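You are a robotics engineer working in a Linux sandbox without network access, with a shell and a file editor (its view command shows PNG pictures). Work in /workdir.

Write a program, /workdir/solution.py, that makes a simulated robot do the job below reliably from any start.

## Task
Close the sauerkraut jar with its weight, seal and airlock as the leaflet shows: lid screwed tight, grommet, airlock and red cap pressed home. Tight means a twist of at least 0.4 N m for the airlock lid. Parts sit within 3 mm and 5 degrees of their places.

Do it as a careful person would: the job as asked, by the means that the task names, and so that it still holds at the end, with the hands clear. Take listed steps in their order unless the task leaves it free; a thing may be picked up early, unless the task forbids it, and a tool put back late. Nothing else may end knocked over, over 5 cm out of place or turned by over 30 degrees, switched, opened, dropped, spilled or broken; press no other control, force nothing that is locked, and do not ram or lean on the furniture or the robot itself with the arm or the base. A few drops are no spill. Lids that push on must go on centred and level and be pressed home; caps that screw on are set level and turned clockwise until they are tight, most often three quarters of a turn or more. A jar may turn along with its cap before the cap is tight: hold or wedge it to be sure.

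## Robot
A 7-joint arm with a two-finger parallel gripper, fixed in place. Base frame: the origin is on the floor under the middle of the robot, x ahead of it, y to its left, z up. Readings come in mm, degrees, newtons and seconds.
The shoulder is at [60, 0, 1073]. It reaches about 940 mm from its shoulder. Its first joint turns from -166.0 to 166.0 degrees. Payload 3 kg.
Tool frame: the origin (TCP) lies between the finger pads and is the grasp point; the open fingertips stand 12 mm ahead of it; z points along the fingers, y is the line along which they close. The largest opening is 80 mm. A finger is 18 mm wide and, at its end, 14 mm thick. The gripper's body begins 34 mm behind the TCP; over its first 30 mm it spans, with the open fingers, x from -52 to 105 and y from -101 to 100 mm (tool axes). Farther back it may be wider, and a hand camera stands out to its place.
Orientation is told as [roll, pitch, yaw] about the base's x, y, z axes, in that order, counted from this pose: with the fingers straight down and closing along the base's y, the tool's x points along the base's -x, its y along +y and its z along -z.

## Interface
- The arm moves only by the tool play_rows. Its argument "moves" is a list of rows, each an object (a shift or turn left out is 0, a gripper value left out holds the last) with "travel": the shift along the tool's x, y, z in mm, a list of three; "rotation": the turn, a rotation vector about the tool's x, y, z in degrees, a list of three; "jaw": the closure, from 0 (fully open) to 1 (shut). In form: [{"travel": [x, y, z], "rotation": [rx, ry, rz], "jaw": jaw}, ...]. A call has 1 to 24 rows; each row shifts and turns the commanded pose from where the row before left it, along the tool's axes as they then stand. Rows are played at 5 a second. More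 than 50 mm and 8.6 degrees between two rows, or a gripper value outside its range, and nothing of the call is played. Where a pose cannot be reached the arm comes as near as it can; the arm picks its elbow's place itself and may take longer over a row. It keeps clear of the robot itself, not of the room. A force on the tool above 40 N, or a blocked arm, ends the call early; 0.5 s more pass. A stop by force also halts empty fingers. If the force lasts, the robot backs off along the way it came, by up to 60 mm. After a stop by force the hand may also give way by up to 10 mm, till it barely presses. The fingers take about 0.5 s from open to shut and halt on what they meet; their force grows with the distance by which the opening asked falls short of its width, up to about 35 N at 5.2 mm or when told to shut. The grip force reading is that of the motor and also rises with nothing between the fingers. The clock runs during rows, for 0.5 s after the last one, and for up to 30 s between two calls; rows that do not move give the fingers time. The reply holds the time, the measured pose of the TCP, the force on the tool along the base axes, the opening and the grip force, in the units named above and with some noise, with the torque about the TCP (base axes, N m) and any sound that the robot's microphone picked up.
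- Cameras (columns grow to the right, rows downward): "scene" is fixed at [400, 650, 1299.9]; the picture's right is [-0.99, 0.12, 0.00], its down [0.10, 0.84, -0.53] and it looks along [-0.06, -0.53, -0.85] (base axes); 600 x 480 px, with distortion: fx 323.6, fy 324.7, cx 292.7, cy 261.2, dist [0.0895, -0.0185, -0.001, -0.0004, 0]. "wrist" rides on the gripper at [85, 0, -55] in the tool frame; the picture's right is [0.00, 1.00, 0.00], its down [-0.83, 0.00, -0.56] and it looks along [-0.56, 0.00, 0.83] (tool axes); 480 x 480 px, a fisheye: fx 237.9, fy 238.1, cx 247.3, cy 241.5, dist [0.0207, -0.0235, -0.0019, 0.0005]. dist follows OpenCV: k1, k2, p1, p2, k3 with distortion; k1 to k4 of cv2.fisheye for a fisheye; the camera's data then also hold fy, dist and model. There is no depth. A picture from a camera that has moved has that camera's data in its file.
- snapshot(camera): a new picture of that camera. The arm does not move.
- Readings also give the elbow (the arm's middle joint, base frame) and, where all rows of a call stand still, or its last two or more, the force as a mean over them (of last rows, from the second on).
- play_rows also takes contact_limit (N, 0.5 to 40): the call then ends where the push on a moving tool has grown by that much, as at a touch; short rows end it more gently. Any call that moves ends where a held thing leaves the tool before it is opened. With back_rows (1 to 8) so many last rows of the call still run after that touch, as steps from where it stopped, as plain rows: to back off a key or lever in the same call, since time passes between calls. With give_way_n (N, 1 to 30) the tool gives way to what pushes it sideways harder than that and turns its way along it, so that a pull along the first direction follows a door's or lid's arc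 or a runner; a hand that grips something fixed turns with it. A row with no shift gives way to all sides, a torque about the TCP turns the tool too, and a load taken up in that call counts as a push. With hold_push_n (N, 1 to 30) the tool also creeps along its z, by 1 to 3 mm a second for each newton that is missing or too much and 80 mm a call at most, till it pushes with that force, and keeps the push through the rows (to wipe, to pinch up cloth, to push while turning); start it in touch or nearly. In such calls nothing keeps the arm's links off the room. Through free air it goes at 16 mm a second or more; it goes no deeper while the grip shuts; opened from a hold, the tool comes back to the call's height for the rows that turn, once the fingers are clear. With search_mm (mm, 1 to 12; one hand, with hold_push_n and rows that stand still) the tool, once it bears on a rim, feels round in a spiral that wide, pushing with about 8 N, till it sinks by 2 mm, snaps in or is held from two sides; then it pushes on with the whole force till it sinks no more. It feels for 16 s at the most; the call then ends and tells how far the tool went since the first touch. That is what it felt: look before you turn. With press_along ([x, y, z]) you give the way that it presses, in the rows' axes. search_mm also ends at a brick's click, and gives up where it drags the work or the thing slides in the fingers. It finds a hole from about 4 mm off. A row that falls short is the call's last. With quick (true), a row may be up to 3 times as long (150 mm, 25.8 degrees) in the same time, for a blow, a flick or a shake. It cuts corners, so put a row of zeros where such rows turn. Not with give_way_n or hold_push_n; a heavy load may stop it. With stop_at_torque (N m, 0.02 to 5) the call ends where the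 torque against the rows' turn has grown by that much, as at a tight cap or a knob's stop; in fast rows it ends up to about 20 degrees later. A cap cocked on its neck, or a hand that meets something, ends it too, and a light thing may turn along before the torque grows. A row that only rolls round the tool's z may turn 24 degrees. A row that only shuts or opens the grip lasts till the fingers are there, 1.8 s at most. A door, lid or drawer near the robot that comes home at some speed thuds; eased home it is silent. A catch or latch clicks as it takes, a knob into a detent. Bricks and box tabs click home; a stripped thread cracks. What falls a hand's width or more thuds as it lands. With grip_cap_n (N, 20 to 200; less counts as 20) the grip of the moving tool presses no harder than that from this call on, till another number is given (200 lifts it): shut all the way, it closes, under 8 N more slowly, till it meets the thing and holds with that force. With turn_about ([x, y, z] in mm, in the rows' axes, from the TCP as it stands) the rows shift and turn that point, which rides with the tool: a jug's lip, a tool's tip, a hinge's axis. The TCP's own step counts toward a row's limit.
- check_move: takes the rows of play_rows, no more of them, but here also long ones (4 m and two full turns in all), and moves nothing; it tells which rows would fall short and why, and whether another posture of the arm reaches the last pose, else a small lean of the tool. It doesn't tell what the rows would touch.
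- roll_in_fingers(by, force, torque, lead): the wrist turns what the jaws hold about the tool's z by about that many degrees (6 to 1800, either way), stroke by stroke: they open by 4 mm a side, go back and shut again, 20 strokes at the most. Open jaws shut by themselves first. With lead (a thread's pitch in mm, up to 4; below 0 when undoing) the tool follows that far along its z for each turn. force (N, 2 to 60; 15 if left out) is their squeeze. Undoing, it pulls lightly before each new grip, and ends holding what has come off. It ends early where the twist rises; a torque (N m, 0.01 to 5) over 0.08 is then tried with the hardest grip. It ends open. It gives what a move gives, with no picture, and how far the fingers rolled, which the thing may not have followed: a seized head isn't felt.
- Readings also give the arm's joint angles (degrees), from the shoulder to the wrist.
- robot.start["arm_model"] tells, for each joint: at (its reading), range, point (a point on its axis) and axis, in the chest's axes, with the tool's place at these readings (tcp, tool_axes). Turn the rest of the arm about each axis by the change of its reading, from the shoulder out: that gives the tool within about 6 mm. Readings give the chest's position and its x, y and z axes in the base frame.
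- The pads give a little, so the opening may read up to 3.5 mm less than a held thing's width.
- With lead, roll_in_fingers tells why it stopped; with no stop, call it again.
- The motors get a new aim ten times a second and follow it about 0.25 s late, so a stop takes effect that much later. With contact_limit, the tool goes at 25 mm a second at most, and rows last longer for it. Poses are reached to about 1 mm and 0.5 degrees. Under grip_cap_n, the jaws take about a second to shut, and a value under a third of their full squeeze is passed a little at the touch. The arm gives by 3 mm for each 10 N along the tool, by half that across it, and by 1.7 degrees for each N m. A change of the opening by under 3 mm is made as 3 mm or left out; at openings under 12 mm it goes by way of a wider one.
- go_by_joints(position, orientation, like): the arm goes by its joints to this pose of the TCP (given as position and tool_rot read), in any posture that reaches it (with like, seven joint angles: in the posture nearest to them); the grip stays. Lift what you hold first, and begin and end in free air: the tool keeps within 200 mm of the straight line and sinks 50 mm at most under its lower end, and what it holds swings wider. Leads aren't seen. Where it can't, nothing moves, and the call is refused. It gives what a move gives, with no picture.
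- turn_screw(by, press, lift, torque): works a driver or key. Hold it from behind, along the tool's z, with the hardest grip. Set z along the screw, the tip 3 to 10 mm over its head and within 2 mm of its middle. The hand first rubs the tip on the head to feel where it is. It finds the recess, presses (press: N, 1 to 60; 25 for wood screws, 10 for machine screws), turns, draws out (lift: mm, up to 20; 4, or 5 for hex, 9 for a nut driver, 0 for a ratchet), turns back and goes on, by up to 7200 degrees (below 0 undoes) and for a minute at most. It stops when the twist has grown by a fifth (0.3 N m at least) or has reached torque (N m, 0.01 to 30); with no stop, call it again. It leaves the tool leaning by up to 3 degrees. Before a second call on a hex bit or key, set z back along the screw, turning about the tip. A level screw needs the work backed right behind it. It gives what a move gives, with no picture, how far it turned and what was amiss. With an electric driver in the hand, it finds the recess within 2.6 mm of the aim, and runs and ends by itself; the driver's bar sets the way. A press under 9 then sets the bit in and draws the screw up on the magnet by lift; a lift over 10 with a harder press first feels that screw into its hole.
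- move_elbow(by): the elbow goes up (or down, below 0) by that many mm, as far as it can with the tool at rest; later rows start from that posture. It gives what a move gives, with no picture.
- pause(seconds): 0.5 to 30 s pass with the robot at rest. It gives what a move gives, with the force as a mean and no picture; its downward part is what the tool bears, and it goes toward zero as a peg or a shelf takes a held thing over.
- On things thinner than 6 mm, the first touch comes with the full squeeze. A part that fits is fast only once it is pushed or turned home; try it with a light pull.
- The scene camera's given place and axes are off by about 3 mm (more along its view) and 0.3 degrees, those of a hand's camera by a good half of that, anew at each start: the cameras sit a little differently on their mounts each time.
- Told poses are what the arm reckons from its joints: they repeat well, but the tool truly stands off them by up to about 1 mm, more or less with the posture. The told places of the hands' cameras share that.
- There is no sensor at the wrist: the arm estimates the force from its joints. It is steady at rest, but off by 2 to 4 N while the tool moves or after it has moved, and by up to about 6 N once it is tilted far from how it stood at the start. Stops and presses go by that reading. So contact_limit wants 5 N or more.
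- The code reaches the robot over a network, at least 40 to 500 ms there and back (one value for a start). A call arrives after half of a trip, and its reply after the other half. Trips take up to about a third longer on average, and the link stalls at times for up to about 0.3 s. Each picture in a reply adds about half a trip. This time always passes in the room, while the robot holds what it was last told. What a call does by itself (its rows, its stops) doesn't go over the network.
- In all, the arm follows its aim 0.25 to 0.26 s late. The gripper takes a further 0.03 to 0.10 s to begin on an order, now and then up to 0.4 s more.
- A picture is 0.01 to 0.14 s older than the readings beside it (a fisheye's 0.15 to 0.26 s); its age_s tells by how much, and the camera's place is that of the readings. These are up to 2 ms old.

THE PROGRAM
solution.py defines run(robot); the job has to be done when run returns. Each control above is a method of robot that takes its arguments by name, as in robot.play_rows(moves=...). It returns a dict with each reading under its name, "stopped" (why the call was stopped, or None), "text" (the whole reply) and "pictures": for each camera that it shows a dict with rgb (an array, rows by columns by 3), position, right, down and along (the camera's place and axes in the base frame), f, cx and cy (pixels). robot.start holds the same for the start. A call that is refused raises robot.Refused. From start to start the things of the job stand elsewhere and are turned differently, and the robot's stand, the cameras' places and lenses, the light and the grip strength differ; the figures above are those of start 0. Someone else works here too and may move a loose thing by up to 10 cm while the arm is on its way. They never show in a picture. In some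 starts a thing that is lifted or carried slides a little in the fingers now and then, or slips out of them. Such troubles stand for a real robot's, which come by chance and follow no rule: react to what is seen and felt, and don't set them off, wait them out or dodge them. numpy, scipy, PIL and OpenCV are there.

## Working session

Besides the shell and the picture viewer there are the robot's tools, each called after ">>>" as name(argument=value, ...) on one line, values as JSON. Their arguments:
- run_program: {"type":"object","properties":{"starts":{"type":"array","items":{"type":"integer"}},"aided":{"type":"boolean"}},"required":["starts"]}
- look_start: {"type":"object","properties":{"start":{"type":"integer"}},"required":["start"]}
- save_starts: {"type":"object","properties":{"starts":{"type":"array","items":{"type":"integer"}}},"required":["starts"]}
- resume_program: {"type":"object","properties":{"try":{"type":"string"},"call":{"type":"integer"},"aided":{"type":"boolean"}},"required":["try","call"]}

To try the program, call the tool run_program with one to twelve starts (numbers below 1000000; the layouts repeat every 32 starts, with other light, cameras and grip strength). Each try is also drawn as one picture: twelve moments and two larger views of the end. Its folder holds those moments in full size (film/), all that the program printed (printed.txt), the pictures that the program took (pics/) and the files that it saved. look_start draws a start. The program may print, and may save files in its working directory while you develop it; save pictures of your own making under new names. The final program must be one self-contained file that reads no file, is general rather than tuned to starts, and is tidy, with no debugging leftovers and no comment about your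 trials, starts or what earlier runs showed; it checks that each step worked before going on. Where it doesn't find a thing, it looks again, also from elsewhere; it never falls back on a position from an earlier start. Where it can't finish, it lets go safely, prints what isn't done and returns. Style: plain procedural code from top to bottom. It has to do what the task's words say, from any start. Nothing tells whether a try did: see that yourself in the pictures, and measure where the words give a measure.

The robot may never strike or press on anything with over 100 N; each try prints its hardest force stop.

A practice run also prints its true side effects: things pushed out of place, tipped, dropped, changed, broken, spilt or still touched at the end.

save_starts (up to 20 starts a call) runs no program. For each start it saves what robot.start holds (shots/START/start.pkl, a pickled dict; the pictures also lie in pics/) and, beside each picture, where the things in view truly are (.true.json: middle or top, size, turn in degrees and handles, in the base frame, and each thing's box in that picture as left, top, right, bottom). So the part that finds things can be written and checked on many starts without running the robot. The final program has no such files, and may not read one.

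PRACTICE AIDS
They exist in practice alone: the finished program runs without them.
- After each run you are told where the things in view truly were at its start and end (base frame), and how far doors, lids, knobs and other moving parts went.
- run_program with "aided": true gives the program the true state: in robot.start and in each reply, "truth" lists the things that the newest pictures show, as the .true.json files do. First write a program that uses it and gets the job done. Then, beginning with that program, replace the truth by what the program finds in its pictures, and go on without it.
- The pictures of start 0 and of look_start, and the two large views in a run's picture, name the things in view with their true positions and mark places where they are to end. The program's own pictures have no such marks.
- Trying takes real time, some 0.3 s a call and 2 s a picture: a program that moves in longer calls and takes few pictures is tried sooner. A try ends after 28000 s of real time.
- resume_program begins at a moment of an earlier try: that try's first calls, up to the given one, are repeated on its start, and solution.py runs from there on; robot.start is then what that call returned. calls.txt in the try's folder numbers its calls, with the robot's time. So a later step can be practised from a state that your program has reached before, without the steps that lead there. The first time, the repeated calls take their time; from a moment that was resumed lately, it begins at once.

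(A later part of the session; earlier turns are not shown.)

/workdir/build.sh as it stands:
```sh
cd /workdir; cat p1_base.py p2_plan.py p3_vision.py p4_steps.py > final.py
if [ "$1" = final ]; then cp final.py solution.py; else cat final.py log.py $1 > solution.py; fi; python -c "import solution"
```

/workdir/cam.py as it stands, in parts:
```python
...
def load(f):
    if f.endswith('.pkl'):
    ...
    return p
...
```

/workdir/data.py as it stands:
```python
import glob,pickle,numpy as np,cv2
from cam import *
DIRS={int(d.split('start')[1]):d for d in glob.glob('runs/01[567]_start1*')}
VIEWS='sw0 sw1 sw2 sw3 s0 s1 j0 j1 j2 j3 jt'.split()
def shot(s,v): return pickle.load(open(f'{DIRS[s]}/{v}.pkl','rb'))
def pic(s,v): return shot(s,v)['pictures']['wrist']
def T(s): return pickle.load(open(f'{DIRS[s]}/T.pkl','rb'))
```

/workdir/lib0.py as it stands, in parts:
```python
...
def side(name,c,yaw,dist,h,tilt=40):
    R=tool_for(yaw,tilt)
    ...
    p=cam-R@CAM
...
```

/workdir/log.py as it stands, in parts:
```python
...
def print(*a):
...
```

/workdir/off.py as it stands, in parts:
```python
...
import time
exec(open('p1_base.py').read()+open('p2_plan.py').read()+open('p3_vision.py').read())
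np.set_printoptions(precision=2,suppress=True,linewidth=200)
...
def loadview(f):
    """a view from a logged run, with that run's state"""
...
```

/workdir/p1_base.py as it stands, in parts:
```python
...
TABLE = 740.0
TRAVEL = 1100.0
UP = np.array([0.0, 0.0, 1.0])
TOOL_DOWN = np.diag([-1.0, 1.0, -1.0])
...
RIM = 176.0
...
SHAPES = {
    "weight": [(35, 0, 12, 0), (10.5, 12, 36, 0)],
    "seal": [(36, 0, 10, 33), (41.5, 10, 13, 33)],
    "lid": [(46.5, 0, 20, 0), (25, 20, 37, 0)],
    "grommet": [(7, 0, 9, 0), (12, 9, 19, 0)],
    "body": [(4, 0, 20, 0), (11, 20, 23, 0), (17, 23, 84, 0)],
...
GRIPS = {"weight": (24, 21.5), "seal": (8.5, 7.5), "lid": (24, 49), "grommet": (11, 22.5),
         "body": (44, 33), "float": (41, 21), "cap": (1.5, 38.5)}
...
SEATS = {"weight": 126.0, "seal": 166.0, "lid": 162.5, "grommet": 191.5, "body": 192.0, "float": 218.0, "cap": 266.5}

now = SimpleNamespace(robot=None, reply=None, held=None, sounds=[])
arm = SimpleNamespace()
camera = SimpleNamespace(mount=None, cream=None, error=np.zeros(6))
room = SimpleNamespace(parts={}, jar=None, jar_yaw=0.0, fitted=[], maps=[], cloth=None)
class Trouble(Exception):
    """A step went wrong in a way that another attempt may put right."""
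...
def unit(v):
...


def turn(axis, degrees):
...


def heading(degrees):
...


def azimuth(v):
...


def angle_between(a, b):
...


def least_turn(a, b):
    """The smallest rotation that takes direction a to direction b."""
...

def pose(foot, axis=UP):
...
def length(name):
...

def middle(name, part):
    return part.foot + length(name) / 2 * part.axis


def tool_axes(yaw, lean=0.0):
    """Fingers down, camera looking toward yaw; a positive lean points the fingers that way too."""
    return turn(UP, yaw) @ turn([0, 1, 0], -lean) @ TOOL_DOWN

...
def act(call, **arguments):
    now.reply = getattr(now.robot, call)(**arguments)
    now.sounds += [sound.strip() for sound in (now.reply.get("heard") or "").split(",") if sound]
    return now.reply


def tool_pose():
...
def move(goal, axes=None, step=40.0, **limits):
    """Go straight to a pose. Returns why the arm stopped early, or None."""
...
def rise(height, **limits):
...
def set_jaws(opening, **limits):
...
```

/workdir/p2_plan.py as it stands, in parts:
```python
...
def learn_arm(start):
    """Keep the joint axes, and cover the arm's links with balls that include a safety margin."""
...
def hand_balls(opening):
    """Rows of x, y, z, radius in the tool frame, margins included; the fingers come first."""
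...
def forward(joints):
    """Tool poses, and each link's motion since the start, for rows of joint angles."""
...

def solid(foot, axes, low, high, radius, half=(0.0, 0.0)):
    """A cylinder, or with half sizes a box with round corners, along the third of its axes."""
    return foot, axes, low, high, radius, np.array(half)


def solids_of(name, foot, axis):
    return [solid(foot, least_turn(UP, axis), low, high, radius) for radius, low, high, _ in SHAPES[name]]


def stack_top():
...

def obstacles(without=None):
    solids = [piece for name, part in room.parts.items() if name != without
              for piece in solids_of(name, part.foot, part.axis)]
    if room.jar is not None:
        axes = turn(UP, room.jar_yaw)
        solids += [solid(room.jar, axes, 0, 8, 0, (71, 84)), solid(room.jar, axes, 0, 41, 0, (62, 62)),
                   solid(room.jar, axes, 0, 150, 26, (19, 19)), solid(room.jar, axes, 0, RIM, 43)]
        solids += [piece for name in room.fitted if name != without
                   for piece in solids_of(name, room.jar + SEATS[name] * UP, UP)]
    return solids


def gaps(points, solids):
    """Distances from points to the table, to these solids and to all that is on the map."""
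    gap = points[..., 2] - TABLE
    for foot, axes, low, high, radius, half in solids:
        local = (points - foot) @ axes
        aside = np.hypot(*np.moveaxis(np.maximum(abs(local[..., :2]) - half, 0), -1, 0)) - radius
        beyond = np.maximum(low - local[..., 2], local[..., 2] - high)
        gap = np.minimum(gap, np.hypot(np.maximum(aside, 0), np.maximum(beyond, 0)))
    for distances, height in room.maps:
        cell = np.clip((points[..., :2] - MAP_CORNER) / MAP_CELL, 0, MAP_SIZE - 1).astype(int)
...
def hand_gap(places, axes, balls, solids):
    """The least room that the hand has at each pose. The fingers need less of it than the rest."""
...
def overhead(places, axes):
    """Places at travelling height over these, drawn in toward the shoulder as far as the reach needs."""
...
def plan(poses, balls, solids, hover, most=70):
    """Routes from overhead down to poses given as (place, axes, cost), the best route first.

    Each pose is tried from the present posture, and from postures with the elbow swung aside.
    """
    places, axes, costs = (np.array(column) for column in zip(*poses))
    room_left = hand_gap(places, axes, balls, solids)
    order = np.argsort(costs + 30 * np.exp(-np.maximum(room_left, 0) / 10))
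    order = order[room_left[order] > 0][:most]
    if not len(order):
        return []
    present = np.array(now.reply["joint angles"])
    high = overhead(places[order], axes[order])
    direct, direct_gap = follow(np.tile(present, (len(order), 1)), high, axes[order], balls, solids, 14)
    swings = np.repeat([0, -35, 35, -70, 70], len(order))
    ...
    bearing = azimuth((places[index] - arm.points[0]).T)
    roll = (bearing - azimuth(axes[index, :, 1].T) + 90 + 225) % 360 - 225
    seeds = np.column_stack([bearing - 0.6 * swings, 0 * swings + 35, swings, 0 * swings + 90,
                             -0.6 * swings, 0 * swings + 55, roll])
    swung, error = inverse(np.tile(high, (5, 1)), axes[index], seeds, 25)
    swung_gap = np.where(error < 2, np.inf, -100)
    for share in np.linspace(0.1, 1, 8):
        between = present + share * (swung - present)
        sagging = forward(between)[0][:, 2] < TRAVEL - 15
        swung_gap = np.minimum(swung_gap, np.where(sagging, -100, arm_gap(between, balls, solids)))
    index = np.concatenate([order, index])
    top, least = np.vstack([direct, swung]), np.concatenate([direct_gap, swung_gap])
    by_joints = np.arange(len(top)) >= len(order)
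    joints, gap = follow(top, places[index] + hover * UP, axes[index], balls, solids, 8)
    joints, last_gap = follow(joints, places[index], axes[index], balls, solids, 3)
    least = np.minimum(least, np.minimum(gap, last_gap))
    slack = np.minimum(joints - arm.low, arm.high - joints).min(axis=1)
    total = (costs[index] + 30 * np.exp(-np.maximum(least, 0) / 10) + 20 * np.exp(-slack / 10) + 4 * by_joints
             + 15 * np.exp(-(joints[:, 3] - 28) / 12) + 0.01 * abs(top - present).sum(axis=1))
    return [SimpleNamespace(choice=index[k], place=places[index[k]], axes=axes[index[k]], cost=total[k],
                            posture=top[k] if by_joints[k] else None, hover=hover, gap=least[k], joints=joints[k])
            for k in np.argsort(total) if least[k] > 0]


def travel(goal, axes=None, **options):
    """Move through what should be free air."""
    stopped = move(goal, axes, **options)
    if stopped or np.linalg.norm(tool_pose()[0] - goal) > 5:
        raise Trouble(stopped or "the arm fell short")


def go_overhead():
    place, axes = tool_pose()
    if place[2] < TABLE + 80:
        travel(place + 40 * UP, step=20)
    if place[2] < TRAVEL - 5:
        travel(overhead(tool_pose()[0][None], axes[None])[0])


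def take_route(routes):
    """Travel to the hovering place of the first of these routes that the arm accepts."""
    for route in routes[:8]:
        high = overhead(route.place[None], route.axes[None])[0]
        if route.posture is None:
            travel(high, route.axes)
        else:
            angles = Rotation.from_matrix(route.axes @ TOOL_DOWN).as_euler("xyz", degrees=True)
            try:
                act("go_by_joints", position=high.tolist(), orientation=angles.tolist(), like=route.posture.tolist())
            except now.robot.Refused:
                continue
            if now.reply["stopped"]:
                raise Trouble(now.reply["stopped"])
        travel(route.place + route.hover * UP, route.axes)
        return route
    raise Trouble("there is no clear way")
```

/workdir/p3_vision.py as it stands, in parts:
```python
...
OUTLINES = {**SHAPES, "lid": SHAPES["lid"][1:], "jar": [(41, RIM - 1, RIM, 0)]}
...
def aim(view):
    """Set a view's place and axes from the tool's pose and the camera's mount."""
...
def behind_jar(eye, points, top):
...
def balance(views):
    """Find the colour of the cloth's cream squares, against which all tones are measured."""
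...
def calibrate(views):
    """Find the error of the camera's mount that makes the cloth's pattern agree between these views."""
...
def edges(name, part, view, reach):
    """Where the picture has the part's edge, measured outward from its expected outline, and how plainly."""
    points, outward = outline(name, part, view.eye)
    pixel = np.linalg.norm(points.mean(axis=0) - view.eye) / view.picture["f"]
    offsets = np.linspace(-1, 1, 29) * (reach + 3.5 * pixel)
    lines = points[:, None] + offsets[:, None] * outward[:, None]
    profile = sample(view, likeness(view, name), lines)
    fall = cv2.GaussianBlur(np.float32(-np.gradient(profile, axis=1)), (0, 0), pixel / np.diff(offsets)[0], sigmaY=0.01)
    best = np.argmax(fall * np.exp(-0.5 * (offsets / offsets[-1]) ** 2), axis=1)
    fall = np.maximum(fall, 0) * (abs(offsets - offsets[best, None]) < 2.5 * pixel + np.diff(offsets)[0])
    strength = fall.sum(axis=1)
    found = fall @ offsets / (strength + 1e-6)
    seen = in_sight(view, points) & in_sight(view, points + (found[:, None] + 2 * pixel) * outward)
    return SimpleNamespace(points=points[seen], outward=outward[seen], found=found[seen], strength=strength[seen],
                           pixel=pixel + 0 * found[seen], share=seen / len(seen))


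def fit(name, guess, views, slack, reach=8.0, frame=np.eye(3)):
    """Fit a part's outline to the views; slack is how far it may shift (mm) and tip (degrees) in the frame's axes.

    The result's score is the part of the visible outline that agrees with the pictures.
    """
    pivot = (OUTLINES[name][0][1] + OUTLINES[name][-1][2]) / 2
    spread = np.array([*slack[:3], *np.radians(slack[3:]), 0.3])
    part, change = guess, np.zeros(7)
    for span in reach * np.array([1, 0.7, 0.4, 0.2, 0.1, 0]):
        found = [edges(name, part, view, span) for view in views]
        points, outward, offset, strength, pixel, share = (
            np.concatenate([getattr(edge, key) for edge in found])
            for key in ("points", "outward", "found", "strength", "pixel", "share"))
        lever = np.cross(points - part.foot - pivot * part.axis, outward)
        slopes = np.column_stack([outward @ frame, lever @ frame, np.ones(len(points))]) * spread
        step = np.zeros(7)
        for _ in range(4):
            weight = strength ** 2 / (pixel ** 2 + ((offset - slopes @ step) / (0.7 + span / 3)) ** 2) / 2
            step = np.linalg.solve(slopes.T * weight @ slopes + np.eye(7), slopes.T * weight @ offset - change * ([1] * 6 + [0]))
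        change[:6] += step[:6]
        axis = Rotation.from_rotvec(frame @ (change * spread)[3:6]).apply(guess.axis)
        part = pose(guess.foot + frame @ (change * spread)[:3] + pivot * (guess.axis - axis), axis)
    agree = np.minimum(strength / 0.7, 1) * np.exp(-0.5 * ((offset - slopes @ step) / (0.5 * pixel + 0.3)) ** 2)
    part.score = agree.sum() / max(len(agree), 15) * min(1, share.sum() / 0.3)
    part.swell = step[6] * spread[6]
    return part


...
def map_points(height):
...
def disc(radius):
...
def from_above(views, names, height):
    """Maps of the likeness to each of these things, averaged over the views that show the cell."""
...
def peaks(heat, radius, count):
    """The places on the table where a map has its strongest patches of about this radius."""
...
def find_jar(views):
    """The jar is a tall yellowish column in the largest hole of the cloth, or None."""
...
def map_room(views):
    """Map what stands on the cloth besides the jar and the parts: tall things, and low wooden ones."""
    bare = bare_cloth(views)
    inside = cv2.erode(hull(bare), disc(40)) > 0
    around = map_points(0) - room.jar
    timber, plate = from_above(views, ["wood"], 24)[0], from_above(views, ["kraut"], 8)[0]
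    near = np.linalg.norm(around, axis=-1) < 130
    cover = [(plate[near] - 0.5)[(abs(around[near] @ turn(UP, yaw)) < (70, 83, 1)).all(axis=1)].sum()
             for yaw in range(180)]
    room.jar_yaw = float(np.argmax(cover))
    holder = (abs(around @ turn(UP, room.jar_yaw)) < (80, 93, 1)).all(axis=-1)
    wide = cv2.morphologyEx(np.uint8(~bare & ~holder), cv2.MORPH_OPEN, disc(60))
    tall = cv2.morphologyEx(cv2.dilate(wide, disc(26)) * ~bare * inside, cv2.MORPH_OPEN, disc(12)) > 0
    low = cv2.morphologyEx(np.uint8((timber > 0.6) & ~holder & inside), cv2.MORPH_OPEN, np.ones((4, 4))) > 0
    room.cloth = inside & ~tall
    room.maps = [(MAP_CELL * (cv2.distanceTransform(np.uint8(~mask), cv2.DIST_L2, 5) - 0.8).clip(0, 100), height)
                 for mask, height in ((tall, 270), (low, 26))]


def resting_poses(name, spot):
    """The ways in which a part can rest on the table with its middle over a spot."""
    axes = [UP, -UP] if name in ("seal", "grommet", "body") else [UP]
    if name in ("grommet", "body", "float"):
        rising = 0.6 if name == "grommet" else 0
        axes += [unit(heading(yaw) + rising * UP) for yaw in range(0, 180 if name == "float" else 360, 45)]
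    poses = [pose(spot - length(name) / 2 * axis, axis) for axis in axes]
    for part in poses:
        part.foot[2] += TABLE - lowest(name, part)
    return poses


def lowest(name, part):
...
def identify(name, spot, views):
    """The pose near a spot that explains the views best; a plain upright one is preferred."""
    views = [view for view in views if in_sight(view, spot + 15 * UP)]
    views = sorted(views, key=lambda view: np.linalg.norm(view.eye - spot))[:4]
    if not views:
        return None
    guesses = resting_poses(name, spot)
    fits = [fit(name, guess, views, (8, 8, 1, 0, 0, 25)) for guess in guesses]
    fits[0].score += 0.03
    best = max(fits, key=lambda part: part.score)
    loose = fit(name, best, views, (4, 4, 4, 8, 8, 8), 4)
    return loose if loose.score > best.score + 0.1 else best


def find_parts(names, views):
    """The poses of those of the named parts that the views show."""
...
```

View /workdir/tmp/a.png

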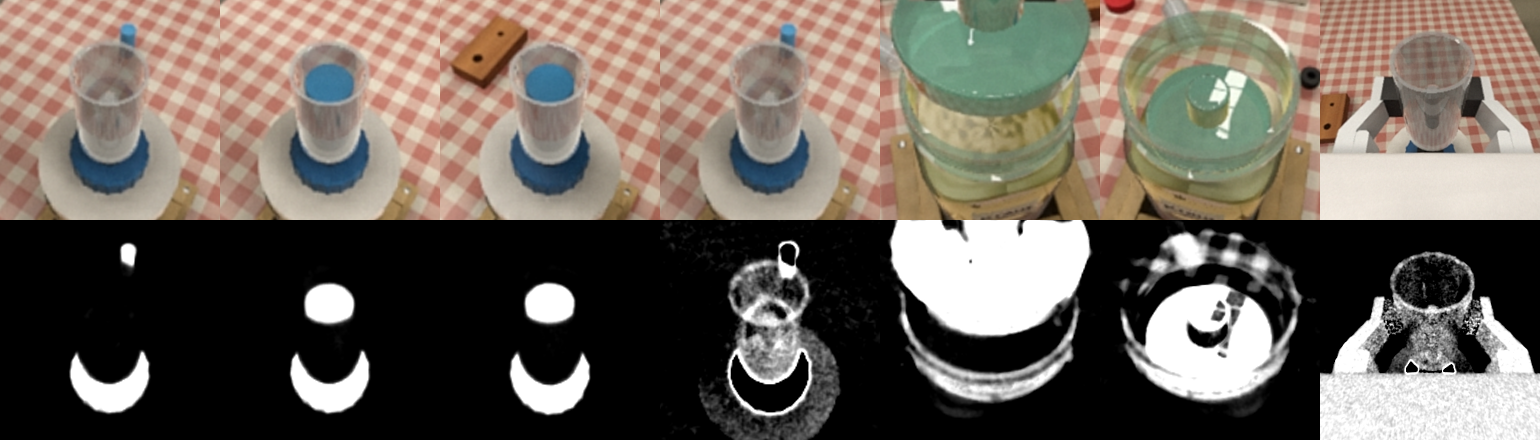

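```bash
cd /workdir && cp p1_base.py tmp/p1_old.py && cp p2_plan.py tmp/p2_old.py && cp p3_vision.py tmp/p3_old.py && cp p4_steps.py tmp/p4_old.py && python - <<'E'
def edit(f,pairs):
    s=open(f).read()
    for a,b in pairs:
        assert s.count(a)==1,(f,a,s.count(a));s=s.replace(a,b)
    open(f,'w').write(s)
edit('p1_base.py',[
('''
now = SimpleNamespace(robot=None, reply=None, held=None, sounds=[])''','''# The heights of the foot when the part is let go, and when it has missed its opening and stands on the rim.
RESTS = {"weight": (126, 176), "seal": (166, 176), "lid": (171, 180), "grommet": (191.5, 199.5),
         "body": (193, 210.5), "float": (235, 276), "cap": (267.5, 276)}
# When a part counts as put on: the least score, and how far aside, how high and how tilted it may be.
LEEWAY = {"weight": (0.35, 2, 8, 8), "seal": (0.45, 3, 4, 5), "lid": (0.45, 4, 14, 7), "grommet": (0.4, 3, 9, 12),
          "body": (0.35, 5, 8, 10), "float": (0.2, 4, 8, 10), "cap": (0.4, 4, 9, 15)}
PUSH_FITS = ["grommet", "body", "cap"]

now = SimpleNamespace(robot=None, reply=None, held=None, snaps=0)'''),
('''    now.reply = getattr(now.robot, call)(**arguments)
    now.sounds += [sound.strip() for sound in (now.reply.get("heard") or "").split(",") if sound]
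''','''    """Call the robot. A push fit snaps as it takes and pops as it lets go, so the sounds tell how many hold."""
    now.reply = getattr(now.robot, call)(**arguments)
    heard = now.reply.get("heard") or ""
    now.snaps += heard.count("snap") - heard.count("pop")
'''),
('''def middle(name, part):
    return part.foot + length(name) / 2 * part.axis
''','''def middle(name, part):
    return part.foot + length(name) / 2 * part.axis


def seat(name):
    return pose(room.jar + SEATS[name] * UP)
''')])
edit('p2_plan.py',[
('''def solid(foot, axes, low, high, radius, half=(0.0, 0.0)):
    """A cylinder, or with half sizes a box with round corners, along the third of its axes."""
    return foot, axes, low, high, radius, np.array(half)


def solids_of(name, foot, axis):
    return [solid(foot, least_turn(UP, axis), low, high, radius) for radius, low, high, _ in SHAPES[name]]
''','''def solid(foot, axes, outer, low, high, inner=0, half=(0, 0)):
    """A tube, or with half sizes a box with round corners, along the third of its axes."""
    return foot, axes, outer, low, high, inner, np.array(half)


def solids_of(name, part):
    return [solid(part.foot, least_turn(UP, part.axis), *tube) for tube in SHAPES[name]]
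'''),
('''    solids = [piece for name, part in room.parts.items() if name != without
              for piece in solids_of(name, part.foot, part.axis)]
    if room.jar is not None:
        axes = turn(UP, room.jar_yaw)
        solids += [solid(room.jar, axes, 0, 8, 0, (71, 84)), solid(room.jar, axes, 0, 41, 0, (62, 62)),
                   solid(room.jar, axes, 0, 150, 26, (19, 19)), solid(room.jar, axes, 0, RIM, 43)]
        solids += [piece for name in room.fitted if name != without
                   for piece in solids_of(name, room.jar + SEATS[name] * UP, UP)]
    return solids


def gaps(points, solids):
    """Distances from points to the table, to these solids and to all that is on the map."""
    gap = points[..., 2] - TABLE
    for foot, axes, low, high, radius, half in solids:
        local = (points - foot) @ axes
        aside = np.hypot(*np.moveaxis(np.maximum(abs(local[..., :2]) - half, 0), -1, 0)) - radius
        beyond = np.maximum(low - local[..., 2], local[..., 2] - high)
        gap = np.minimum(gap, np.hypot(np.maximum(aside, 0), np.maximum(beyond, 0)))
''','''    """The parts, the jar and its holder."""
    parts = {**room.parts, **{name: seat(name) for name in room.fitted}}
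    solids = [piece for name, part in parts.items() if name != without for piece in solids_of(name, part)]
    if room.jar is not None:
        axes = turn(UP, room.jar_yaw)
        solids += [solid(room.jar, axes, 0, 0, 8, half=(71, 84)), solid(room.jar, axes, 0, 0, 41, half=(62, 62)),
                   solid(room.jar, axes, 26, 0, 135, half=(19, 19)), solid(room.jar, axes, 54, 135, 150, 38),
                   solid(room.jar, axes, 43, 150, RIM, 38)]
    return solids


def gaps(points, solids, floor=TABLE):
    """Distances from points to the table, to these solids and to all that is on the map."""
    gap = points[..., 2] - floor
    for foot, axes, outer, low, high, inner, half in solids:
        local = (points - foot) @ axes
        radius = np.hypot(*np.moveaxis(np.maximum(abs(local[..., :2]) - half, 0), -1, 0))
        aside = np.maximum(radius - outer, inner - radius)
        beyond = np.maximum(low - local[..., 2], local[..., 2] - high)
        gap = np.minimum(gap, np.hypot(np.maximum(aside, 0), np.maximum(beyond, 0)))
'''),
('''forward(between)[0][:, 2] < TRAVEL - 15''','''forward(between)[0][:, 2] < min(TRAVEL, tool_pose()[0][2]) - 15'''),
('''             + 15 * np.exp(-(joints[:, 3] - 28) / 12) + 0.01 * abs(top - present).sum(axis=1))''',
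 '''             + 15 * np.exp(-(joints[:, 3] - 28) / 12) + 0.01 * abs(top - present).sum(axis=1)
             + 0.2 * np.maximum(abs(top[:, 2]) - 30, 0))'''),
])
s=open('p2_plan.py').read()
s=s[:s.index('def travel(')]+'''def travel(goal, axes=None, **options):
    """Move through what should be free air. Returns whether the arm got there."""
    stopped = move(goal, axes, **options)
    if stopped:
        raise Trouble(stopped)
    return np.linalg.norm(tool_pose()[0] - goal) < 5


def go_overhead():
    place, axes = tool_pose()
    if place[2] < TABLE + stack_top() + 40:
        travel(place + 40 * UP, step=15)
    if place[2] < TRAVEL - 5:
        travel(overhead(tool_pose()[0][None], axes[None])[0])


def swing_to(place, axes, posture):
    angles = Rotation.from_matrix(axes @ TOOL_DOWN).as_euler("xyz", degrees=True)
    try:
        act("go_by_joints", position=place.tolist(), orientation=angles.tolist(), like=posture.tolist())
    except now.robot.Refused:
        return False
    if now.reply["stopped"]:
        raise Trouble(now.reply["stopped"])
    return True


def take_route(routes):
    """Travel to the hovering place of the first of these routes that the arm manages."""
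    for route in routes[:1] + [route for route in routes[1:] if route.posture is not None][:8]:
        high = overhead(route.place[None], route.axes[None])[0]
        arrived = travel(high, route.axes) if route.posture is None else swing_to(high, route.axes, route.posture)
        if arrived and travel(route.place + route.hover * UP, route.axes):
            return route
        go_overhead()
    raise Trouble("there is no clear way")


def go_to(poses, opening, hover=1.0, without=None):
    go_overhead()
    return take_route(plan(poses, hand_balls(opening), obstacles(without), hover))
'''
open('p2_plan.py','w').write(s)
edit('p3_vision.py',[
('''    return SimpleNamespace(points=points[seen], outward=outward[seen], found=found[seen], strength=strength[seen],
                           pixel=pixel + 0 * found[seen], share=seen / len(seen))
''','''    return SimpleNamespace(points=points[seen], outward=outward[seen], found=found[seen], strength=strength[seen],
                           inside=profile[seen, 0], pixel=pixel + 0 * found[seen], share=seen / len(seen))
'''),
('''    The result's score is the part of the visible outline that agrees with the pictures.
''','''    The result's score is the share of the visible outline that agrees with the pictures,
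    and its fill the share that has the part's colour on its inner side.
'''),
('''        points, outward, offset, strength, pixel, share = (
            np.concatenate([getattr(edge, key) for edge in found])
            for key in ("points", "outward", "found", "strength", "pixel", "share"))
''','''        points, outward, offset, strength, inside, pixel, share = (
            np.concatenate([getattr(edge, key) for edge in found])
            for key in ("points", "outward", "found", "strength", "inside", "pixel", "share"))
'''),
('''    agree = np.minimum(strength / 0.7, 1) * np.exp(-0.5 * ((offset - slopes @ step) / (0.5 * pixel + 0.3)) ** 2)
''','''    blurred = 0.5 * pixel + (0.9 if name in ("weight", "body") else 0.3)
    agree = np.minimum(strength / 0.7, 1) * np.exp(-0.5 * ((offset - slopes @ step) / blurred) ** 2)
    part.fill = np.minimum(2 * inside, 1).sum() / max(len(inside), 1)
'''),
('''    """The ways in which a part can rest on the table with its middle over a spot."""
    axes = [UP, -UP] if name in ("seal", "grommet", "body") else [UP]
''','''    """The ways in which a part can rest with its bulk over a spot."""
    axes = [UP, -UP] if name in ("seal", "grommet") else [-UP] if name == "body" else [UP]
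    bulk = np.mean(max(OUTLINES[name])[1:3])
'''),
('''    poses = [pose(spot - length(name) / 2 * axis, axis) for axis in axes]
    for part in poses:
        part.foot[2] += TABLE - lowest(name, part)
''','''    poses = [pose(spot - bulk * axis, axis) for axis in axes]
    for part in poses:
        part.foot[2] += spot[2] - lowest(name, part)
'''),
('''    fits = [fit(name, guess, views, (8, 8, 1, 0, 0, 25)) for guess in guesses]
    fits[0].score += 0.03
    best = max(fits, key=lambda part: part.score)
    loose = fit(name, best, views, (4, 4, 4, 8, 8, 8), 4)
    return loose if loose.score > best.score + 0.1 else best
''','''    fits = [fit(name, guess, views, (8, 8, 1, 0, 0, 25), 10) for guess in guesses]
    fits = sorted(fits, key=lambda part: -part.score * part.fill)[:3]
    fits = [fit(name, part, views, (4, 4, 0.3, 0, 0, 10), 5) for part in fits]
    for part in fits:
        part.score = part.score * part.fill + 0.03 * (part.axis[2] > 0.99)
    best = max(fits, key=lambda part: part.score)
    loose = fit(name, best, views, (4, 4, 4, 8, 8, 8), 4)
    loose.score *= loose.fill
    return loose if loose.score > best.score + 0.1 else best
'''),
])
E
cat > t23.py <<'E'
from off import *
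import re,sys
from multiprocessing import Pool
def tp(t,n):return np.array(t[n]['centre'])
def job(d):
    out=[]
    txt=open(d+'/log.txt').read()
    for m in re.finditer(r'found v(\d+) \S+ \n((?:        .*\n)*)',txt):
        k=int(m[1])
        if k==11:ks=range(1,12)
        elif len(m[2].split('\n'))>2:ks=range(k-3,k+1)
        else:ks=(k-1,k)
        V=[loadview(f'{d}/v{j:03}.pkl') for j in ks]
        for v in V:aim(v)
        import glob
        ss=sorted(glob.glob(d+'/s*.pkl'))[0];_,room.maps,room.cloth,_,_=pickle.load(open(ss,'rb'))
        T=V[-1].T;names=[n for n in SHAPES if n not in room.fitted]
        for n,heat in zip(names,from_above(V,names,16)):
            for spot in peaks(heat*room.cloth,max(t[0] for t in OUTLINES[n]),4):
                p=identify(n,spot,V)
                if p is None:continue
                e=middle(n,p)-tp(T,n);dist=min(np.linalg.norm(v.eye-spot) for v in V)
                out.append((d[5:],k,len(ks),n,p.score,p.fill,np.linalg.norm(e),e,dist,angle_between(p.axis,UP),middle(n,p)-room.jar))
    return out
if __name__=='__main__':
    with Pool(2) as P_:R=sum(P_.map(job,sorted(glob.glob('runs/021_*'))),[])
    pickle.dump(R,open('tmp/R.pkl','wb'))
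E
cat > t24.py <<'E'
import pickle,numpy as np
np.set_printoptions(precision=2,suppress=True,linewidth=200)
R=pickle.load(open('tmp/R.pkl','rb'))
for n in 'weight seal lid grommet body float cap'.split():
    r=[x for x in R if x[3]==n]
    for tag,sel in(('near',lambda x:x[8]<260 and x[2]==2),('far',lambda x:not(x[8]<260 and x[2]==2))):
        t=sorted(x[4] for x in r if sel(x) and x[6]<5);f=sorted(((x[4],x[0][4:],x[1],round(x[6]),round(x[9]),x[10].round()) for x in r if sel(x) and x[6]>=5),key=lambda a:-a[0])
        print(n,tag,len(t),'true',np.percentile(t,[0,10,50,100]) if t else '','false',*[f'{a[0]:.2f} {a[1:]}' for a in f[:2]])
E
time OMP_NUM_THREADS=1 python t23.py; python t24.py
```

```text
weight near 8 true [0.69 0.71 0.77 0.8 ] false
weight far 6 true [0.63 0.64 0.75 0.82] false 0.03 ('start109', 11, 323, 0, array([  64., -124.,   18.])) 0.03 ('start116', 11, 500, 0, array([  -9., -172.,   18.]))
seal near 7 true [0.78 0.79 0.83 0.88] false 0.05 ('start109', 22, 154, 0, array([ 172., -144.,    6.]))
seal far 12 true [0.56 0.76 0.83 0.88] false 0.22 ('start103', 22, 268, 0, array([ 207., -126.,    7.])) 0.11 ('start103', 11, 549, 0, array([440., 584.,   7.]))
lid near 9 true [0.75 0.76 0.78 0.96] false 0.36 ('start107', 16, 464, 0, array([ 47., 201.,  18.])) 0.20 ('start105', 13, 253, 0, array([119.,  25.,  18.]))
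lid far 7 true [0.75 0.79 0.83 0.86] false 0.96 ('start103', 13, 5, 4, array([   5., -225.,   17.])) 0.91 ('start107', 16, 6, 4, array([  39., -269.,   17.]))
grommet near 7 true [0.54 0.73 0.97 1.01] false 0.81 ('start122', 29, 193, 59, array([-22.,  13.,  11.])) 0.77 ('start116', 22, 151, 59, array([11., -0., 11.]))
grommet far 19 true [0.06 0.41 0.85 0.92] false 0.93 ('start116', 11, 174, 59, array([-18.,  -8.,  11.])) 0.91 ('start105', 11, 205, 0, array([-13.,  13.,  10.]))
body near 28 true [0.37 0.5  0.63 0.84] false 0.21 ('start105', 36, 310, 90, array([113.,  73.,  16.])) 0.15 ('start109', 36, 25, 90, array([  81., -260.,   17.]))
body far 26 true [0.41 0.43 0.57 0.88] false 0.74 ('start103', 29, 51, 86, array([166.,  71.,  10.])) 0.71 ('start103', 36, 8, 87, array([158.,  20.,  14.]))
float near 20 true [0.63 0.73 0.83 0.96] false 0.66 ('start107', 13, 35, 90, array([ 66., 224.,  11.])) 0.64 ('start116', 22, 37, 90, array([-136.,  224.,   11.]))
float far 29 true [0.64 0.7  0.78 0.94] false 0.86 ('start107', 54, 5, 0, array([ 34., 215.,  24.])) 0.82 ('start116', 36, 24, 90, array([-116.,  236.,   11.]))
cap near 17 true [0.73 0.74 0.82 0.9 ] false
cap far 29 true [0.43 0.53 0.73 0.86] false 0.83 ('start122', 13, 17, 7, array([ 22., 311.,  13.])) 0.54 ('start109', 13, 466, 13, array([460., -48.,   7.]))
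real	1m32.420s
user	3m0.035s
sys	0m1.393s
```

```bash
cd /workdir && python - <<'E'
exec(open('tmp/edit.py').read()) if False else None
open('edit.py','w').write('''def edit(f,pairs):
    s=open(f).read()
    for a,b in pairs:
        assert s.count(a)==1,(f,a,s.count(a));s=s.replace(a,b)
    open(f,'w').write(s)
''')
from edit import edit
edit('p3_vision.py',[('''    room.cloth = inside & ~tall
''','''    room.cloth = inside & ~tall & (abs(around @ turn(UP, room.jar_yaw)) > 60).any(axis=-1)
''')])
E
cat > p4_steps.py <<'E'


# ---------------------------------------------------------------- looking around

def jar_bearing():
    return azimuth(room.jar - arm.points[0])


def look_from(bearing, distance, yaw, height=TRAVEL):
    """Take a picture from high up; bearing and distance count from the shoulder."""
    place = arm.points[0] * [1, 1, 0] + distance * heading(bearing) + height * UP
    go_to([(place - back * heading(bearing), tool_axes(bearing + yaw + side), back / 4 + abs(side) / 2)
           for back in (0, 50, 100) for side in (0, -30, 30)], 80)
    return snapshot()


def sweep_for_jar():
    views = []
    for bearings, distance in (([-30, 10, 50, 90], 480), ([-60, -15, 30, 75, 110], 620)):
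        if azimuth(tool_pose()[0]) > 30:
            bearings.reverse()
        views += [look_from(bearing, distance, 0, 1150) for bearing in bearings]
        balance(views)
        room.jar = find_jar(views)
        if room.jar is not None:
            return views
    raise Trouble("the jar is nowhere to be seen")


def circle_jar():
    """Calibrate the camera and measure the jar's place, from four sides."""
    bearing = jar_bearing()
    go_to([(room.jar + (RIM + 120) * UP, tool_axes(bearing), 0)], 80)
    for yaws in ((-90, 0, 90, 180), (180, 90, 0, -90)):
        views = []
        for yaw in yaws:
            travel(room.jar + (RIM + 60) * UP, tool_axes(bearing + yaw))
            views.append(snapshot())
        calibrate(views)
        rim = fit("jar", pose(room.jar), views, (20, 20, 0.5, 0, 0, 0), 25)
        rim = fit("jar", rim, views, (5, 5, 4, 0, 0, 0), 4)
        room.jar = np.array([*rim.foot[:2], TABLE])
        if rim.score > 0.22:
            # The cloth's pattern leaves the scale open; the jar's height settles it.
            stretch = RIM / (RIM + rim.foot[2] - TABLE) - 1
            camera.error[:3] += stretch * (views[0].eye - room.jar) @ views[0].axes
            return views
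    raise Trouble("the jar's rim is not where it should be")


def survey():
    """Find the jar, and map the parts and all else on the table."""
    set_jaws(80)
    views = sweep_for_jar() + circle_jar()
    views += [look_from(jar_bearing() + side, 700, 180 - side) for side in (-22, 0, 22)]
    for view in views:
        aim(view)
    map_room(views)
    room.parts = find_parts(list(SHAPES), views)


def look_at(spot):
    """Take close pictures of a spot from two sides."""
    go_overhead()
    set_jaws(80)
    views = []
    for _ in range(2):
        poses = []
        for height, lean, yaw in product((110, 160, 220, 290), (0, 15, -15, 30), range(0, 360, 30)):
            axes = tool_axes(yaw, lean)
            place = spot - height * axes[:, 2]
            eye = place + axes @ camera.mount
            if spot[2] < TABLE + 100 and behind_jar(eye, spot + 20 * unit(room.jar - spot), stack_top()):
                continue
            alike = sum(np.exp(-angle_between(unit(eye - spot), unit(view.eye - spot)) / 30) for view in views)
            poses.append((place, axes, height / 8 + abs(lean) / 4 + 50 * alike))
        go_to(poses, 80)
        views.append(snapshot())
    return views


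def loose_parts():
    return [name for name in SHAPES if name not in room.fitted]


def over_jar(point):
    return np.linalg.norm((point - room.jar)[:2]) < 55 and point[2] > TABLE + 100


def see_on_jar(name):
    """The part's pose if it shows at or near its seat, else None. The jar's place follows what is fixed to it."""
    views = look_at(middle(name, seat(name)))
    part = fit(name, seat(name), views, (6, 6, 8, 6, 6, 0), 12)
    part = fit(name, part, views, (3, 3, 3, 3, 3, 0), 4)
    if part.score < LEEWAY[name][0]:
        return None
    if name in ("seal", "lid", "grommet", "body") and in_place(name, part):
        room.jar[:2] = fit(name, seat(name), views, (3, 3, 5, 0, 0, 0), 6).foot[:2]
    return part


def see_on_table(name, spot):
    """The part's pose if close pictures show it at or near this spot, else None."""
    for _ in range(3):
        found = find_parts(loose_parts(), look_at(spot))
        room.parts.update({other: part for other, part in found.items()
                           if part.score > 0.6 and np.linalg.norm(middle(other, part) - spot) < 120})
        if name not in found or found[name].score < 0.33:
            return None
        shift, spot = np.linalg.norm(middle(name, found[name]) - spot), middle(name, found[name])
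        if shift < 45:
            return found[name]
    return None


def locate(name):
    """Measure a part from close by. Where it is not as expected, search the table and the top of the jar."""
    for distance, yaw in ((700, 150), (450, 0), (600, -80), (None, None)):
        if name in room.parts:
            spot = middle(name, room.parts.pop(name))
            part = see_on_jar(name) if over_jar(spot) else see_on_table(name, spot)
            if part is not None:
                room.parts[name] = part
                return part
        if distance is not None:
            views = [look_from(jar_bearing() + side, distance, yaw) for side in (-40, -14, 14, 40)]
            part = find_parts([name], views).get(name)
            room.parts[name] = part if part is not None and part.score > 0.25 else seat(name)
    room.parts.pop(name, None)
    raise Trouble(f"the {name} is nowhere to be seen")


def in_place(name, part):
    _, aside, above, tilt = LEEWAY[name]
    offset = middle(name, part) - middle(name, seat(name))
    return np.linalg.norm(offset[:2]) < aside and -8 < offset[2] < above and angle_between(part.axis, UP) < tilt


# ---------------------------------------------------------------- picking up

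def grips(name, part, opening):
    """Poses for taking a part, with costs. A lean is the angle between the fingers and the part's axis."""
    frame = turn(UP, azimuth(part.axis)) @ turn([0, 1, 0], angle_between(part.axis, UP))
    most = {"body": 90, "float": 60, "grommet": 40, "weight": 15}.get(name, 30)
    jar, balls, poses = obstacles(name, loose=False), hand_balls(GRIPS[name][1]), []
    for lean, yaw in product(np.arange(-90, 91, 7.5), range(0, 360, 15)):
        own = tool_axes(yaw, lean)
        axes = frame @ own
        slant, slope = angle_between(axes[:, 2], -UP), abs(axes[2, 1])
        if abs(lean) > most or slant > 50 or slope > 0.3:
            continue
        offset = (GRIPS[name][0] + abs(own[2]) @ [9, 0, 12]) * UP + (37 * own[:, 1] if name == "seal" else 0)
        later = hand_gap((room.jar + (RESTS[name][0] + 3) * UP + offset)[None], own[None], balls, jar)[0]
        place = part.foot + frame @ offset
        place[2] = max(place[2], TABLE + 1.5 + abs(axes[2]) @ [9, opening / 2 + 14, 12])
        if later > 0:
            poses.append((place, axes, 0.5 * abs(lean) + 0.01 * slant ** 2 + 40 * slope + 20 * np.exp(-later / 5)))
    return poses


def in_room(held):
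    place, axes = tool_pose()
    return pose(place + axes @ held.foot, axes @ held.axis)


def in_hand(part):
    place, axes = tool_pose()
    return pose((part.foot - place) @ axes, part.axis @ axes)


def holding(name):
    squash = 13 if name == "grommet" else 4
    return now.held is not None and -squash < now.reply["opening"] - GRIPS[name][1] < 3


def carry(name, goal, axes=None, **options):
    travel(goal, axes, **options)
    if not holding(name):
        raise Trouble(f"the {name} slipped out of the fingers")


def see_held(name, guess):
    """How a picture shows the part in the fingers, or None."""
    slack = {"seal": (3, 1, 4, 5, 5, 0), "body": (3, 0, 3, 0, 4, 0)}.get(name, (1.2, 0, 5, 0, 3, 0))
    seen = fit(name, in_room(guess), [snapshot()], slack, 9, tool_pose()[1])
    return in_hand(seen) if seen.score > 0.4 else None


def watch_for_slide(name):
    """Compare the held part with how it looked when it was gripped, and allow for any slide."""
    gripped, before = now.gripped
    seen = see_held(name, gripped)
    if seen is None or before is None:
        return
    slide, tip = middle(name, seen) - middle(name, before), least_turn(before.axis, seen.axis)
    if name == "seal":
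        now.held = seen
    elif np.linalg.norm(slide) > 1.3 or angle_between(before.axis, seen.axis) > 2.5:
        axis = tip @ gripped.axis
        now.held = pose(middle(name, gripped) + slide - length(name) / 2 * axis, axis)


def pick(name, part):
    go_overhead()
    for spare in (18, 7):
        opening = GRIPS[name][1] + spare
        routes = plan(grips(name, part, opening), hand_balls(opening), obstacles(name), 45)
        if routes:
            break
    route = take_route(routes)
    set_jaws(opening)
    seen = fit(name, part, [snapshot()], (2, 2, 0.3, 0, 0, 3))
    if seen.score < 0.25 or np.linalg.norm(middle(name, seen) - middle(name, part)) > 4:
        raise Trouble(f"the {name} has moved")
    if move(route.place, route.axes, step=5, contact_limit=7):
        raise Trouble(f"the fingers met something on their way to the {name}")
    set_jaws(0)
    now.held, now.taken = in_hand(part), route.axes
    if not holding(name):
        raise Trouble(f"the fingers missed the {name}")
    if name != "seal":
        axis = unit(now.held.axis * [1, 0, 1])
        now.held = pose((middle(name, now.held) - length(name) / 2 * axis) * [1, 0, 1], axis)
    now.gripped = now.held, see_held(name, now.held)
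    carry(name, tool_pose()[0] + 45 * UP, step=8)
    watch_for_slide(name)


def let_go(name):
    set_jaws(GRIPS[name][1] + {"weight": 6, "seal": 10}.get(name, 15))
    room.parts[name], now.held = in_room(now.held), None
    travel(tool_pose()[0] + 30 * UP, step=10)


def put_down(name):
    """Lay the held part on a free patch of the table, the way up that it was taken."""
    spots = map_points(0)[::8, ::8][cv2.erode(np.uint8(room.cloth), disc(60))[::8, ::8] > 0]
    costs = abs(np.linalg.norm(spots, axis=1) - 580) / 10 + np.linalg.norm(spots - room.jar, axis=1) / 20
    costs += 200 * np.exp(-gaps(spots, obstacles(name), floor=-np.inf) / 50)
    poses = []
    for k, yaw in product(np.argsort(costs)[:6], range(0, 360, 45)):
        axes = turn(UP, yaw) @ now.taken
        part = pose(axes @ now.held.foot, axes @ now.held.axis)
        poses.append((spots[k] - middle(name, part) * [1, 1, 0] + (10 - lowest(name, part)) * UP, axes, costs[k]))
    go_to(poses, now.reply["opening"], 10, name)
    rise(-26, step=2, contact_limit=6)
    let_go(name)


# ---------------------------------------------------------------- putting on

def tool_for(height, axes):
    """The tool's pose, near these axes, that holds the part upright over the jar with its foot at this height."""
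    axes = least_turn(axes @ now.held.axis, UP) @ axes
    return room.jar + height * UP - axes @ now.held.foot, axes


def push(force, **options):
    """Press straight down with this force."""
    act("play_rows", moves=[{}] * 8, hold_push_n=force, press_along=(-tool_pose()[1][2]).tolist(), **options)


def put_on(name):
    """Bring the held part over the jar, lower it into its opening and let go."""
    rest, rim = RESTS[name]
    go_overhead()
    upright = tool_for(0, tool_pose()[1])[1]
    poses = [(*tool_for(rest + 3, turn(UP, yaw) @ upright), 0) for yaw in range(0, 360, 15)]
    go_to(poses, now.reply["opening"], rim + 25 - rest, name)
    watch_for_slide(name)
    for height in (rim + 14, rim + 9):
        carry(name, *tool_for(height, tool_pose()[1]), step=10)
    act("pause", seconds=0.5)
    move(*tool_for(rest - 6, tool_pose()[1]), step=2, contact_limit=6)
    if holding(name) and in_room(now.held).foot[2] - TABLE > (rest + rim) / 2:
        push(28 if name == "grommet" else 8, search_mm=5)
        if name != "grommet":
            rise(min(0, TABLE + rest - 6 - in_room(now.held).foot[2]), step=2, contact_limit=6)
    if not holding(name):
        raise Trouble(f"the {name} slipped out of the fingers")
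    if in_room(now.held).foot[2] - TABLE > (rest + rim) / 2 and not snapped(name):
        raise Trouble(f"the {name} did not go in")
    let_go(name)


def snapped(name):
    return name in PUSH_FITS and now.snaps > PUSH_FITS.index(name)


def press_home(name):
    """Press on a push fit with the fingertips until it and all below it have snapped."""
    opening = 18 if name == "body" else 0
    home = room.jar + (SEATS[name] + length(name) + 12) * UP
    route = go_to([(home + 3 * UP, tool_axes(yaw), 0) for yaw in range(0, 360, 30)], opening, 20, name)
    set_jaws(opening)
    for aside, extra in (((0, 0), 0), ((1, -1), 2), ((-1, 1), 3), ((-1, -1), 3)):
        travel(home + [*aside, 12], route.axes, step=10)
        rise(-16, step=2, contact_limit=6)
        for force in (12, 18, 24, 30):
            if not snapped(name):
                push(force, give_way_n=1)
        for _ in range(extra):
            if not snapped(name):
                rise(-1.2)
        height = tool_pose()[0][2] - home[2]
        push(2, give_way_n=1)
        rise(10, step=3)
        if snapped(name):
            return
    if abs(height) > 2:
        raise Trouble(f"the {name} does not go home")
    print(f"The {name} is down on its seat, but no snap was heard")
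    now.snaps = PUSH_FITS.index(name) + 1


def twist():
    return -now.reply["torque"][2]


def turn_lid():
    """One clockwise stroke. Returns the greatest twist that the lid has taken."""
    free, most = twist(), 0
    set_jaws(0)
    if abs(now.reply["opening"] - GRIPS["lid"][1]) > 4:
        raise Trouble("the fingers missed the lid")
    rows = int(min(now.reply["joints allow a turn about the tool's z of"][0] - 30, 240) // 10)
    if act("play_rows", moves=[{"rotation": [0, 0, 10]}] * rows, hold_push_n=5, stop_at_torque=0.3)["stopped"]:
        for _ in range(16):
            act("play_rows", moves=[{"rotation": [0, 0, 1.5 if most < 0.55 else 1.0]}])
            most = max(most, abs(twist() - free))
            if most > 0.8:
                break
    return most


def screw_lid(lid):
    """Turn the lid, stroke by stroke, until it is tight."""
    opening, height = GRIPS["lid"][1] + 16, lid.foot[2] + GRIPS["lid"][0] + 12
    yaws = [jar_bearing() + yaw for yaw in (180, 150, 120)]
    go_to([(room.jar + (height - TABLE) * UP, tool_axes(yaw), 5 * k) for k, yaw in enumerate(yaws)], opening, 30, "lid")
    set_jaws(opening)
    firm = 0
    for _ in range(8):
        move(np.array([*room.jar[:2], height]), tool_axes(azimuth(-tool_pose()[1][:, 0])), step=5, contact_limit=7)
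        most = turn_lid()
        height = tool_pose()[0][2]
        set_jaws(opening)
        travel(tool_pose()[0] + 25 * UP, step=10)
        firm += most > 0.6
        if most > 0.8 or firm > 1:
            return
        back = -now.reply["joints allow a turn about the tool's z of"][1] - 25
        act("play_rows", moves=[{"rotation": [0, 0, -20]}] * int(np.clip(back // 20, 1, 13)))
    raise Trouble("the lid does not get tight")


# ---------------------------------------------------------------- the job

def fasten(name, part):
    """Screw or press a part home, and see that it has come down to its seat."""
    if name == "lid":
        screw_lid(part)
    elif not snapped(name):
        press_home(name)
    part = see_on_jar(name)
    if part is not None and part.foot[2] > seat(name).foot[2] + 5:
        raise Trouble(f"the {name} stands too high")


def back_off(name):
    """After trouble, empty the hand safely and draw it back."""
    try:
        if holding(name):
            put_down(name)
        elif now.held is not None:
            lost = middle(name, in_room(now.held))
            room.parts[name] = seat(name) if over_jar(lost) else pose([*lost[:2], TABLE])
            now.held = None
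            set_jaws(GRIPS[name][1] + 6)
        go_overhead()
    except (Trouble, now.robot.Refused) as trouble:
        print(f"While backing off: {trouble}")


def assemble(name):
    """Look, act and look again until the part is on the jar and fast. Returns whether it is."""
    for _ in range(8):
        try:
            if holding(name):
                put_on(name)
            part = seat(name) if snapped(name) else locate(name)
            if in_place(name, part):
                if name == "lid" or name in PUSH_FITS:
                    fasten(name, part)
                return True
            pick(name, part)
            put_on(name)
        except (Trouble, now.robot.Refused) as trouble:
            print(f"Trouble with the {name}: {trouble}")
            back_off(name)
    return False


def run(robot):
    now.robot, now.reply = robot, robot.start
    learn_arm(robot.start)
    place, axes = tool_pose()
    camera.mount = (robot.start["pictures"]["wrist"]["position"] - place) @ axes
    try:
        survey()
        for name in SHAPES:
            if not assemble(name):
                break
            room.fitted.append(name)
            room.parts.pop(name, None)
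        go_overhead()
    except (Trouble, robot.Refused) as trouble:
        print(f"Stopped: {trouble}")
    print(f"Not done: {', '.join(loose_parts())}" if loose_parts() else "The jar is closed")
E
python - <<'E'
from edit import edit
edit('p2_plan.py',[('''def obstacles(without=None):''','''def obstacles(without=None, loose=True):'''),
('''    parts = {**room.parts, **{name: seat(name) for name in room.fitted}}''','''    parts = {**(room.parts if loose else {}), **{name: seat(name) for name in room.fitted}}'''),
('''    places, axes, costs = (np.array(column) for column in zip(*poses))
''','''    if not poses:
        return []
    places, axes, costs = (np.array(column) for column in zip(*poses))
''')])
edit('p1_base.py',[("held=None, snaps=0","held=None, gripped=None, taken=None, snaps=0"),('"body": (0.35, 5','"body": (0.3, 5')])
E
cat > log.py <<'E'


# ======== development logging
import pickle,time,functools,sys
np.set_printoptions(precision=1,suppress=True,linewidth=220)
_T={};_n=[0];_calls=[0];_lines=[];_events=[]
def L(*a):
    _lines.append(f"[{_calls[0]} {now.reply['clock']:.0f}s] "+' '.join(' '.join(str(x) for x in a).split(' ')).replace('  ',' '));open('log.txt','w').write('\n'.join(_lines)+'\n')
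def print(*a):
    L('PRINT',*a);sys.stdout.write(' '.join(str(x) for x in a)[:110]+'\n')
def _tr(r):
    for t in r.get('truth',[]):_T[t['name'].split()[-1]]=t
def _err(n,part):
    if n not in _T or part is None:return ''
    t=_T[n];c=middle(n,part) if n!='jar' else part.foot+92*UP
    return f"err {c-t['centre']} tilt {angle_between(part.axis,UP):.1f}/{t['tilt']}"
def _cur():return (loose_parts()+['cap'])[0]
def _rel(n):return (np.array(_T[n]['centre'])-[*_T.get('jar',_T[n])['centre'][:2],0]).astype(int) if n in _T else ''
_act=act
def act(call,**a):
    _calls[0]+=1
    try:r=_act(call,**a)
    except now.robot.Refused as e:L('REFUSED',call,str(e)[:200]);raise
    _tr(r);n=_cur()
    if r['stopped'] or r.get('heard') or _verbose[0] or 'hold_push_n' in a:
        L(' .',np.array(r['position']),'F',np.array(r['ft_force']),'Tz',r['torque'][2],r['opening'],_rel(n),_T.get(n,{}).get('tilt'),
          {k:v for k,v in a.items() if k in('hold_push_n','search_mm')} or '',('HEARD '+r['heard']) if r.get('heard') else '',('STOP '+r['stopped'][11:70]) if r['stopped'] else '')
    return r
_verbose=[None]
class _R:
    def __init__(s,r):s.r=r
    def __getattr__(s,k):return getattr(s.r,k)
    def snapshot(s,camera):
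        r=s.r.snapshot(camera=camera);_calls[0]+=1;_tr(r);_n[0]+=1
        r['reply']={k:v for k,v in now.reply.items() if k!='pictures'};r['T']=dict(_T);r['state']=_state()
        pickle.dump(r,open(f'v{_n[0]:03}.pkl','wb'));return r
def _state():
    return dict(camera=dict(vars(camera)),room={k:(v.copy() if hasattr(v,'copy') else v) for k,v in vars(room).items() if k not in('maps','cloth')},held=now.held,now={k:v for k,v in vars(now).items() if k not in('robot','reply')})
def _wrap(name,after):
    f=globals()[name]
    def g(*a,**k):
        t=time.process_time();r=f(*a,**k);after(r,a,time.process_time()-t);return r
    globals()[name]=g
def _mark(name):
    f=globals()[name]
    def g(*a,**k):
        L('>>',name,*[x for x in a if isinstance(x,str)]);pickle.dump((_state(),room.maps,room.cloth,_T,vars(arm),now.reply['joint angles']),open(f's{_calls[0]:03}.pkl','wb'))
        if name in('turn_lid',):_verbose[0]=1
        try:return f(*a,**k)
        finally:_verbose[0]=None
    globals()[name]=g
_fit=fit
def fit(name,guess,views,*a,**k):
    r=_fit(name,guess,views,*a,**k);who=sys._getframe(1).f_code.co_name
    if who!='identify':L(' fit',who,name,f'v{_n[0]} score {r.score:.2f} moved',r.foot-guess.foot,f'{angle_between(r.axis,guess.axis):.1f}deg',_err(name,r))
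    return r
_wrap('find_parts',lambda r,a,t:L(f' found v{_n[0]}',*[f"{chr(10)+' '*16 if len(a[1])>4 else ''}{n} {p.score:.2f} {middle(n,p).round()} {_err(n,p)}" for n,p in r.items() if n==a[0][0] or len(a[1])>4]))
_wrap('plan',lambda r,a,t:L(f' plan {t:.1f}s n={len(r)}',*([f'cost {r[0].cost:.0f} gap {r[0].gap:.0f} slant {angle_between(r[0].axes[:,2],-UP):.0f} joints {r[0].posture is not None}',r[0].joints.round()] if r else [])))
_wrap('circle_jar',lambda r,a,t:L(' cal',np.round(camera.error*10),camera.mount))
_wrap('watch_for_slide',lambda r,a,t:L(' held',a[0],'slide',middle(a[0],now.held)-middle(a[0],now.gripped[0]),f'{angle_between(now.held.axis,now.gripped[0].axis):.1f}deg',now.reply['opening'],_err(a[0],in_room(now.held))))
_wrap('set_jaws',lambda r,a,t:a[0]==0 and L(' shut',r,now.reply['finger_force']))
_wrap('travel',lambda r,a,t:r or L(' SHORT',a[0],now.reply['position'],now.reply['joint angles']))
_wrap('turn_lid',lambda r,a,t:L(f' twist {r:.2f}'))
_let=let_go
def let_go(n):
    L('>> let_go',n,f'foot {in_room(now.held).foot-room.jar}',_err(n,in_room(now.held)),'true',_rel(n));_let(n)
for _f in('assemble','pick','put_on','press_home','screw_lid','put_down','turn_lid','back_off'):_mark(_f)
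_run=run
def run(robot):
    _tr(robot.start);now.reply=robot.start;t=time.time()
    try:_run(_R(robot))
    finally:
        L('END real',round(time.time()-t),'cpu',round(time.process_time()),'snaps',now.snaps,*[f"{n}{_rel(n)}{t['tilt']}" for n,t in _T.items() if n in SHAPES])
E
sh build.sh
```

```text
(no output)
```

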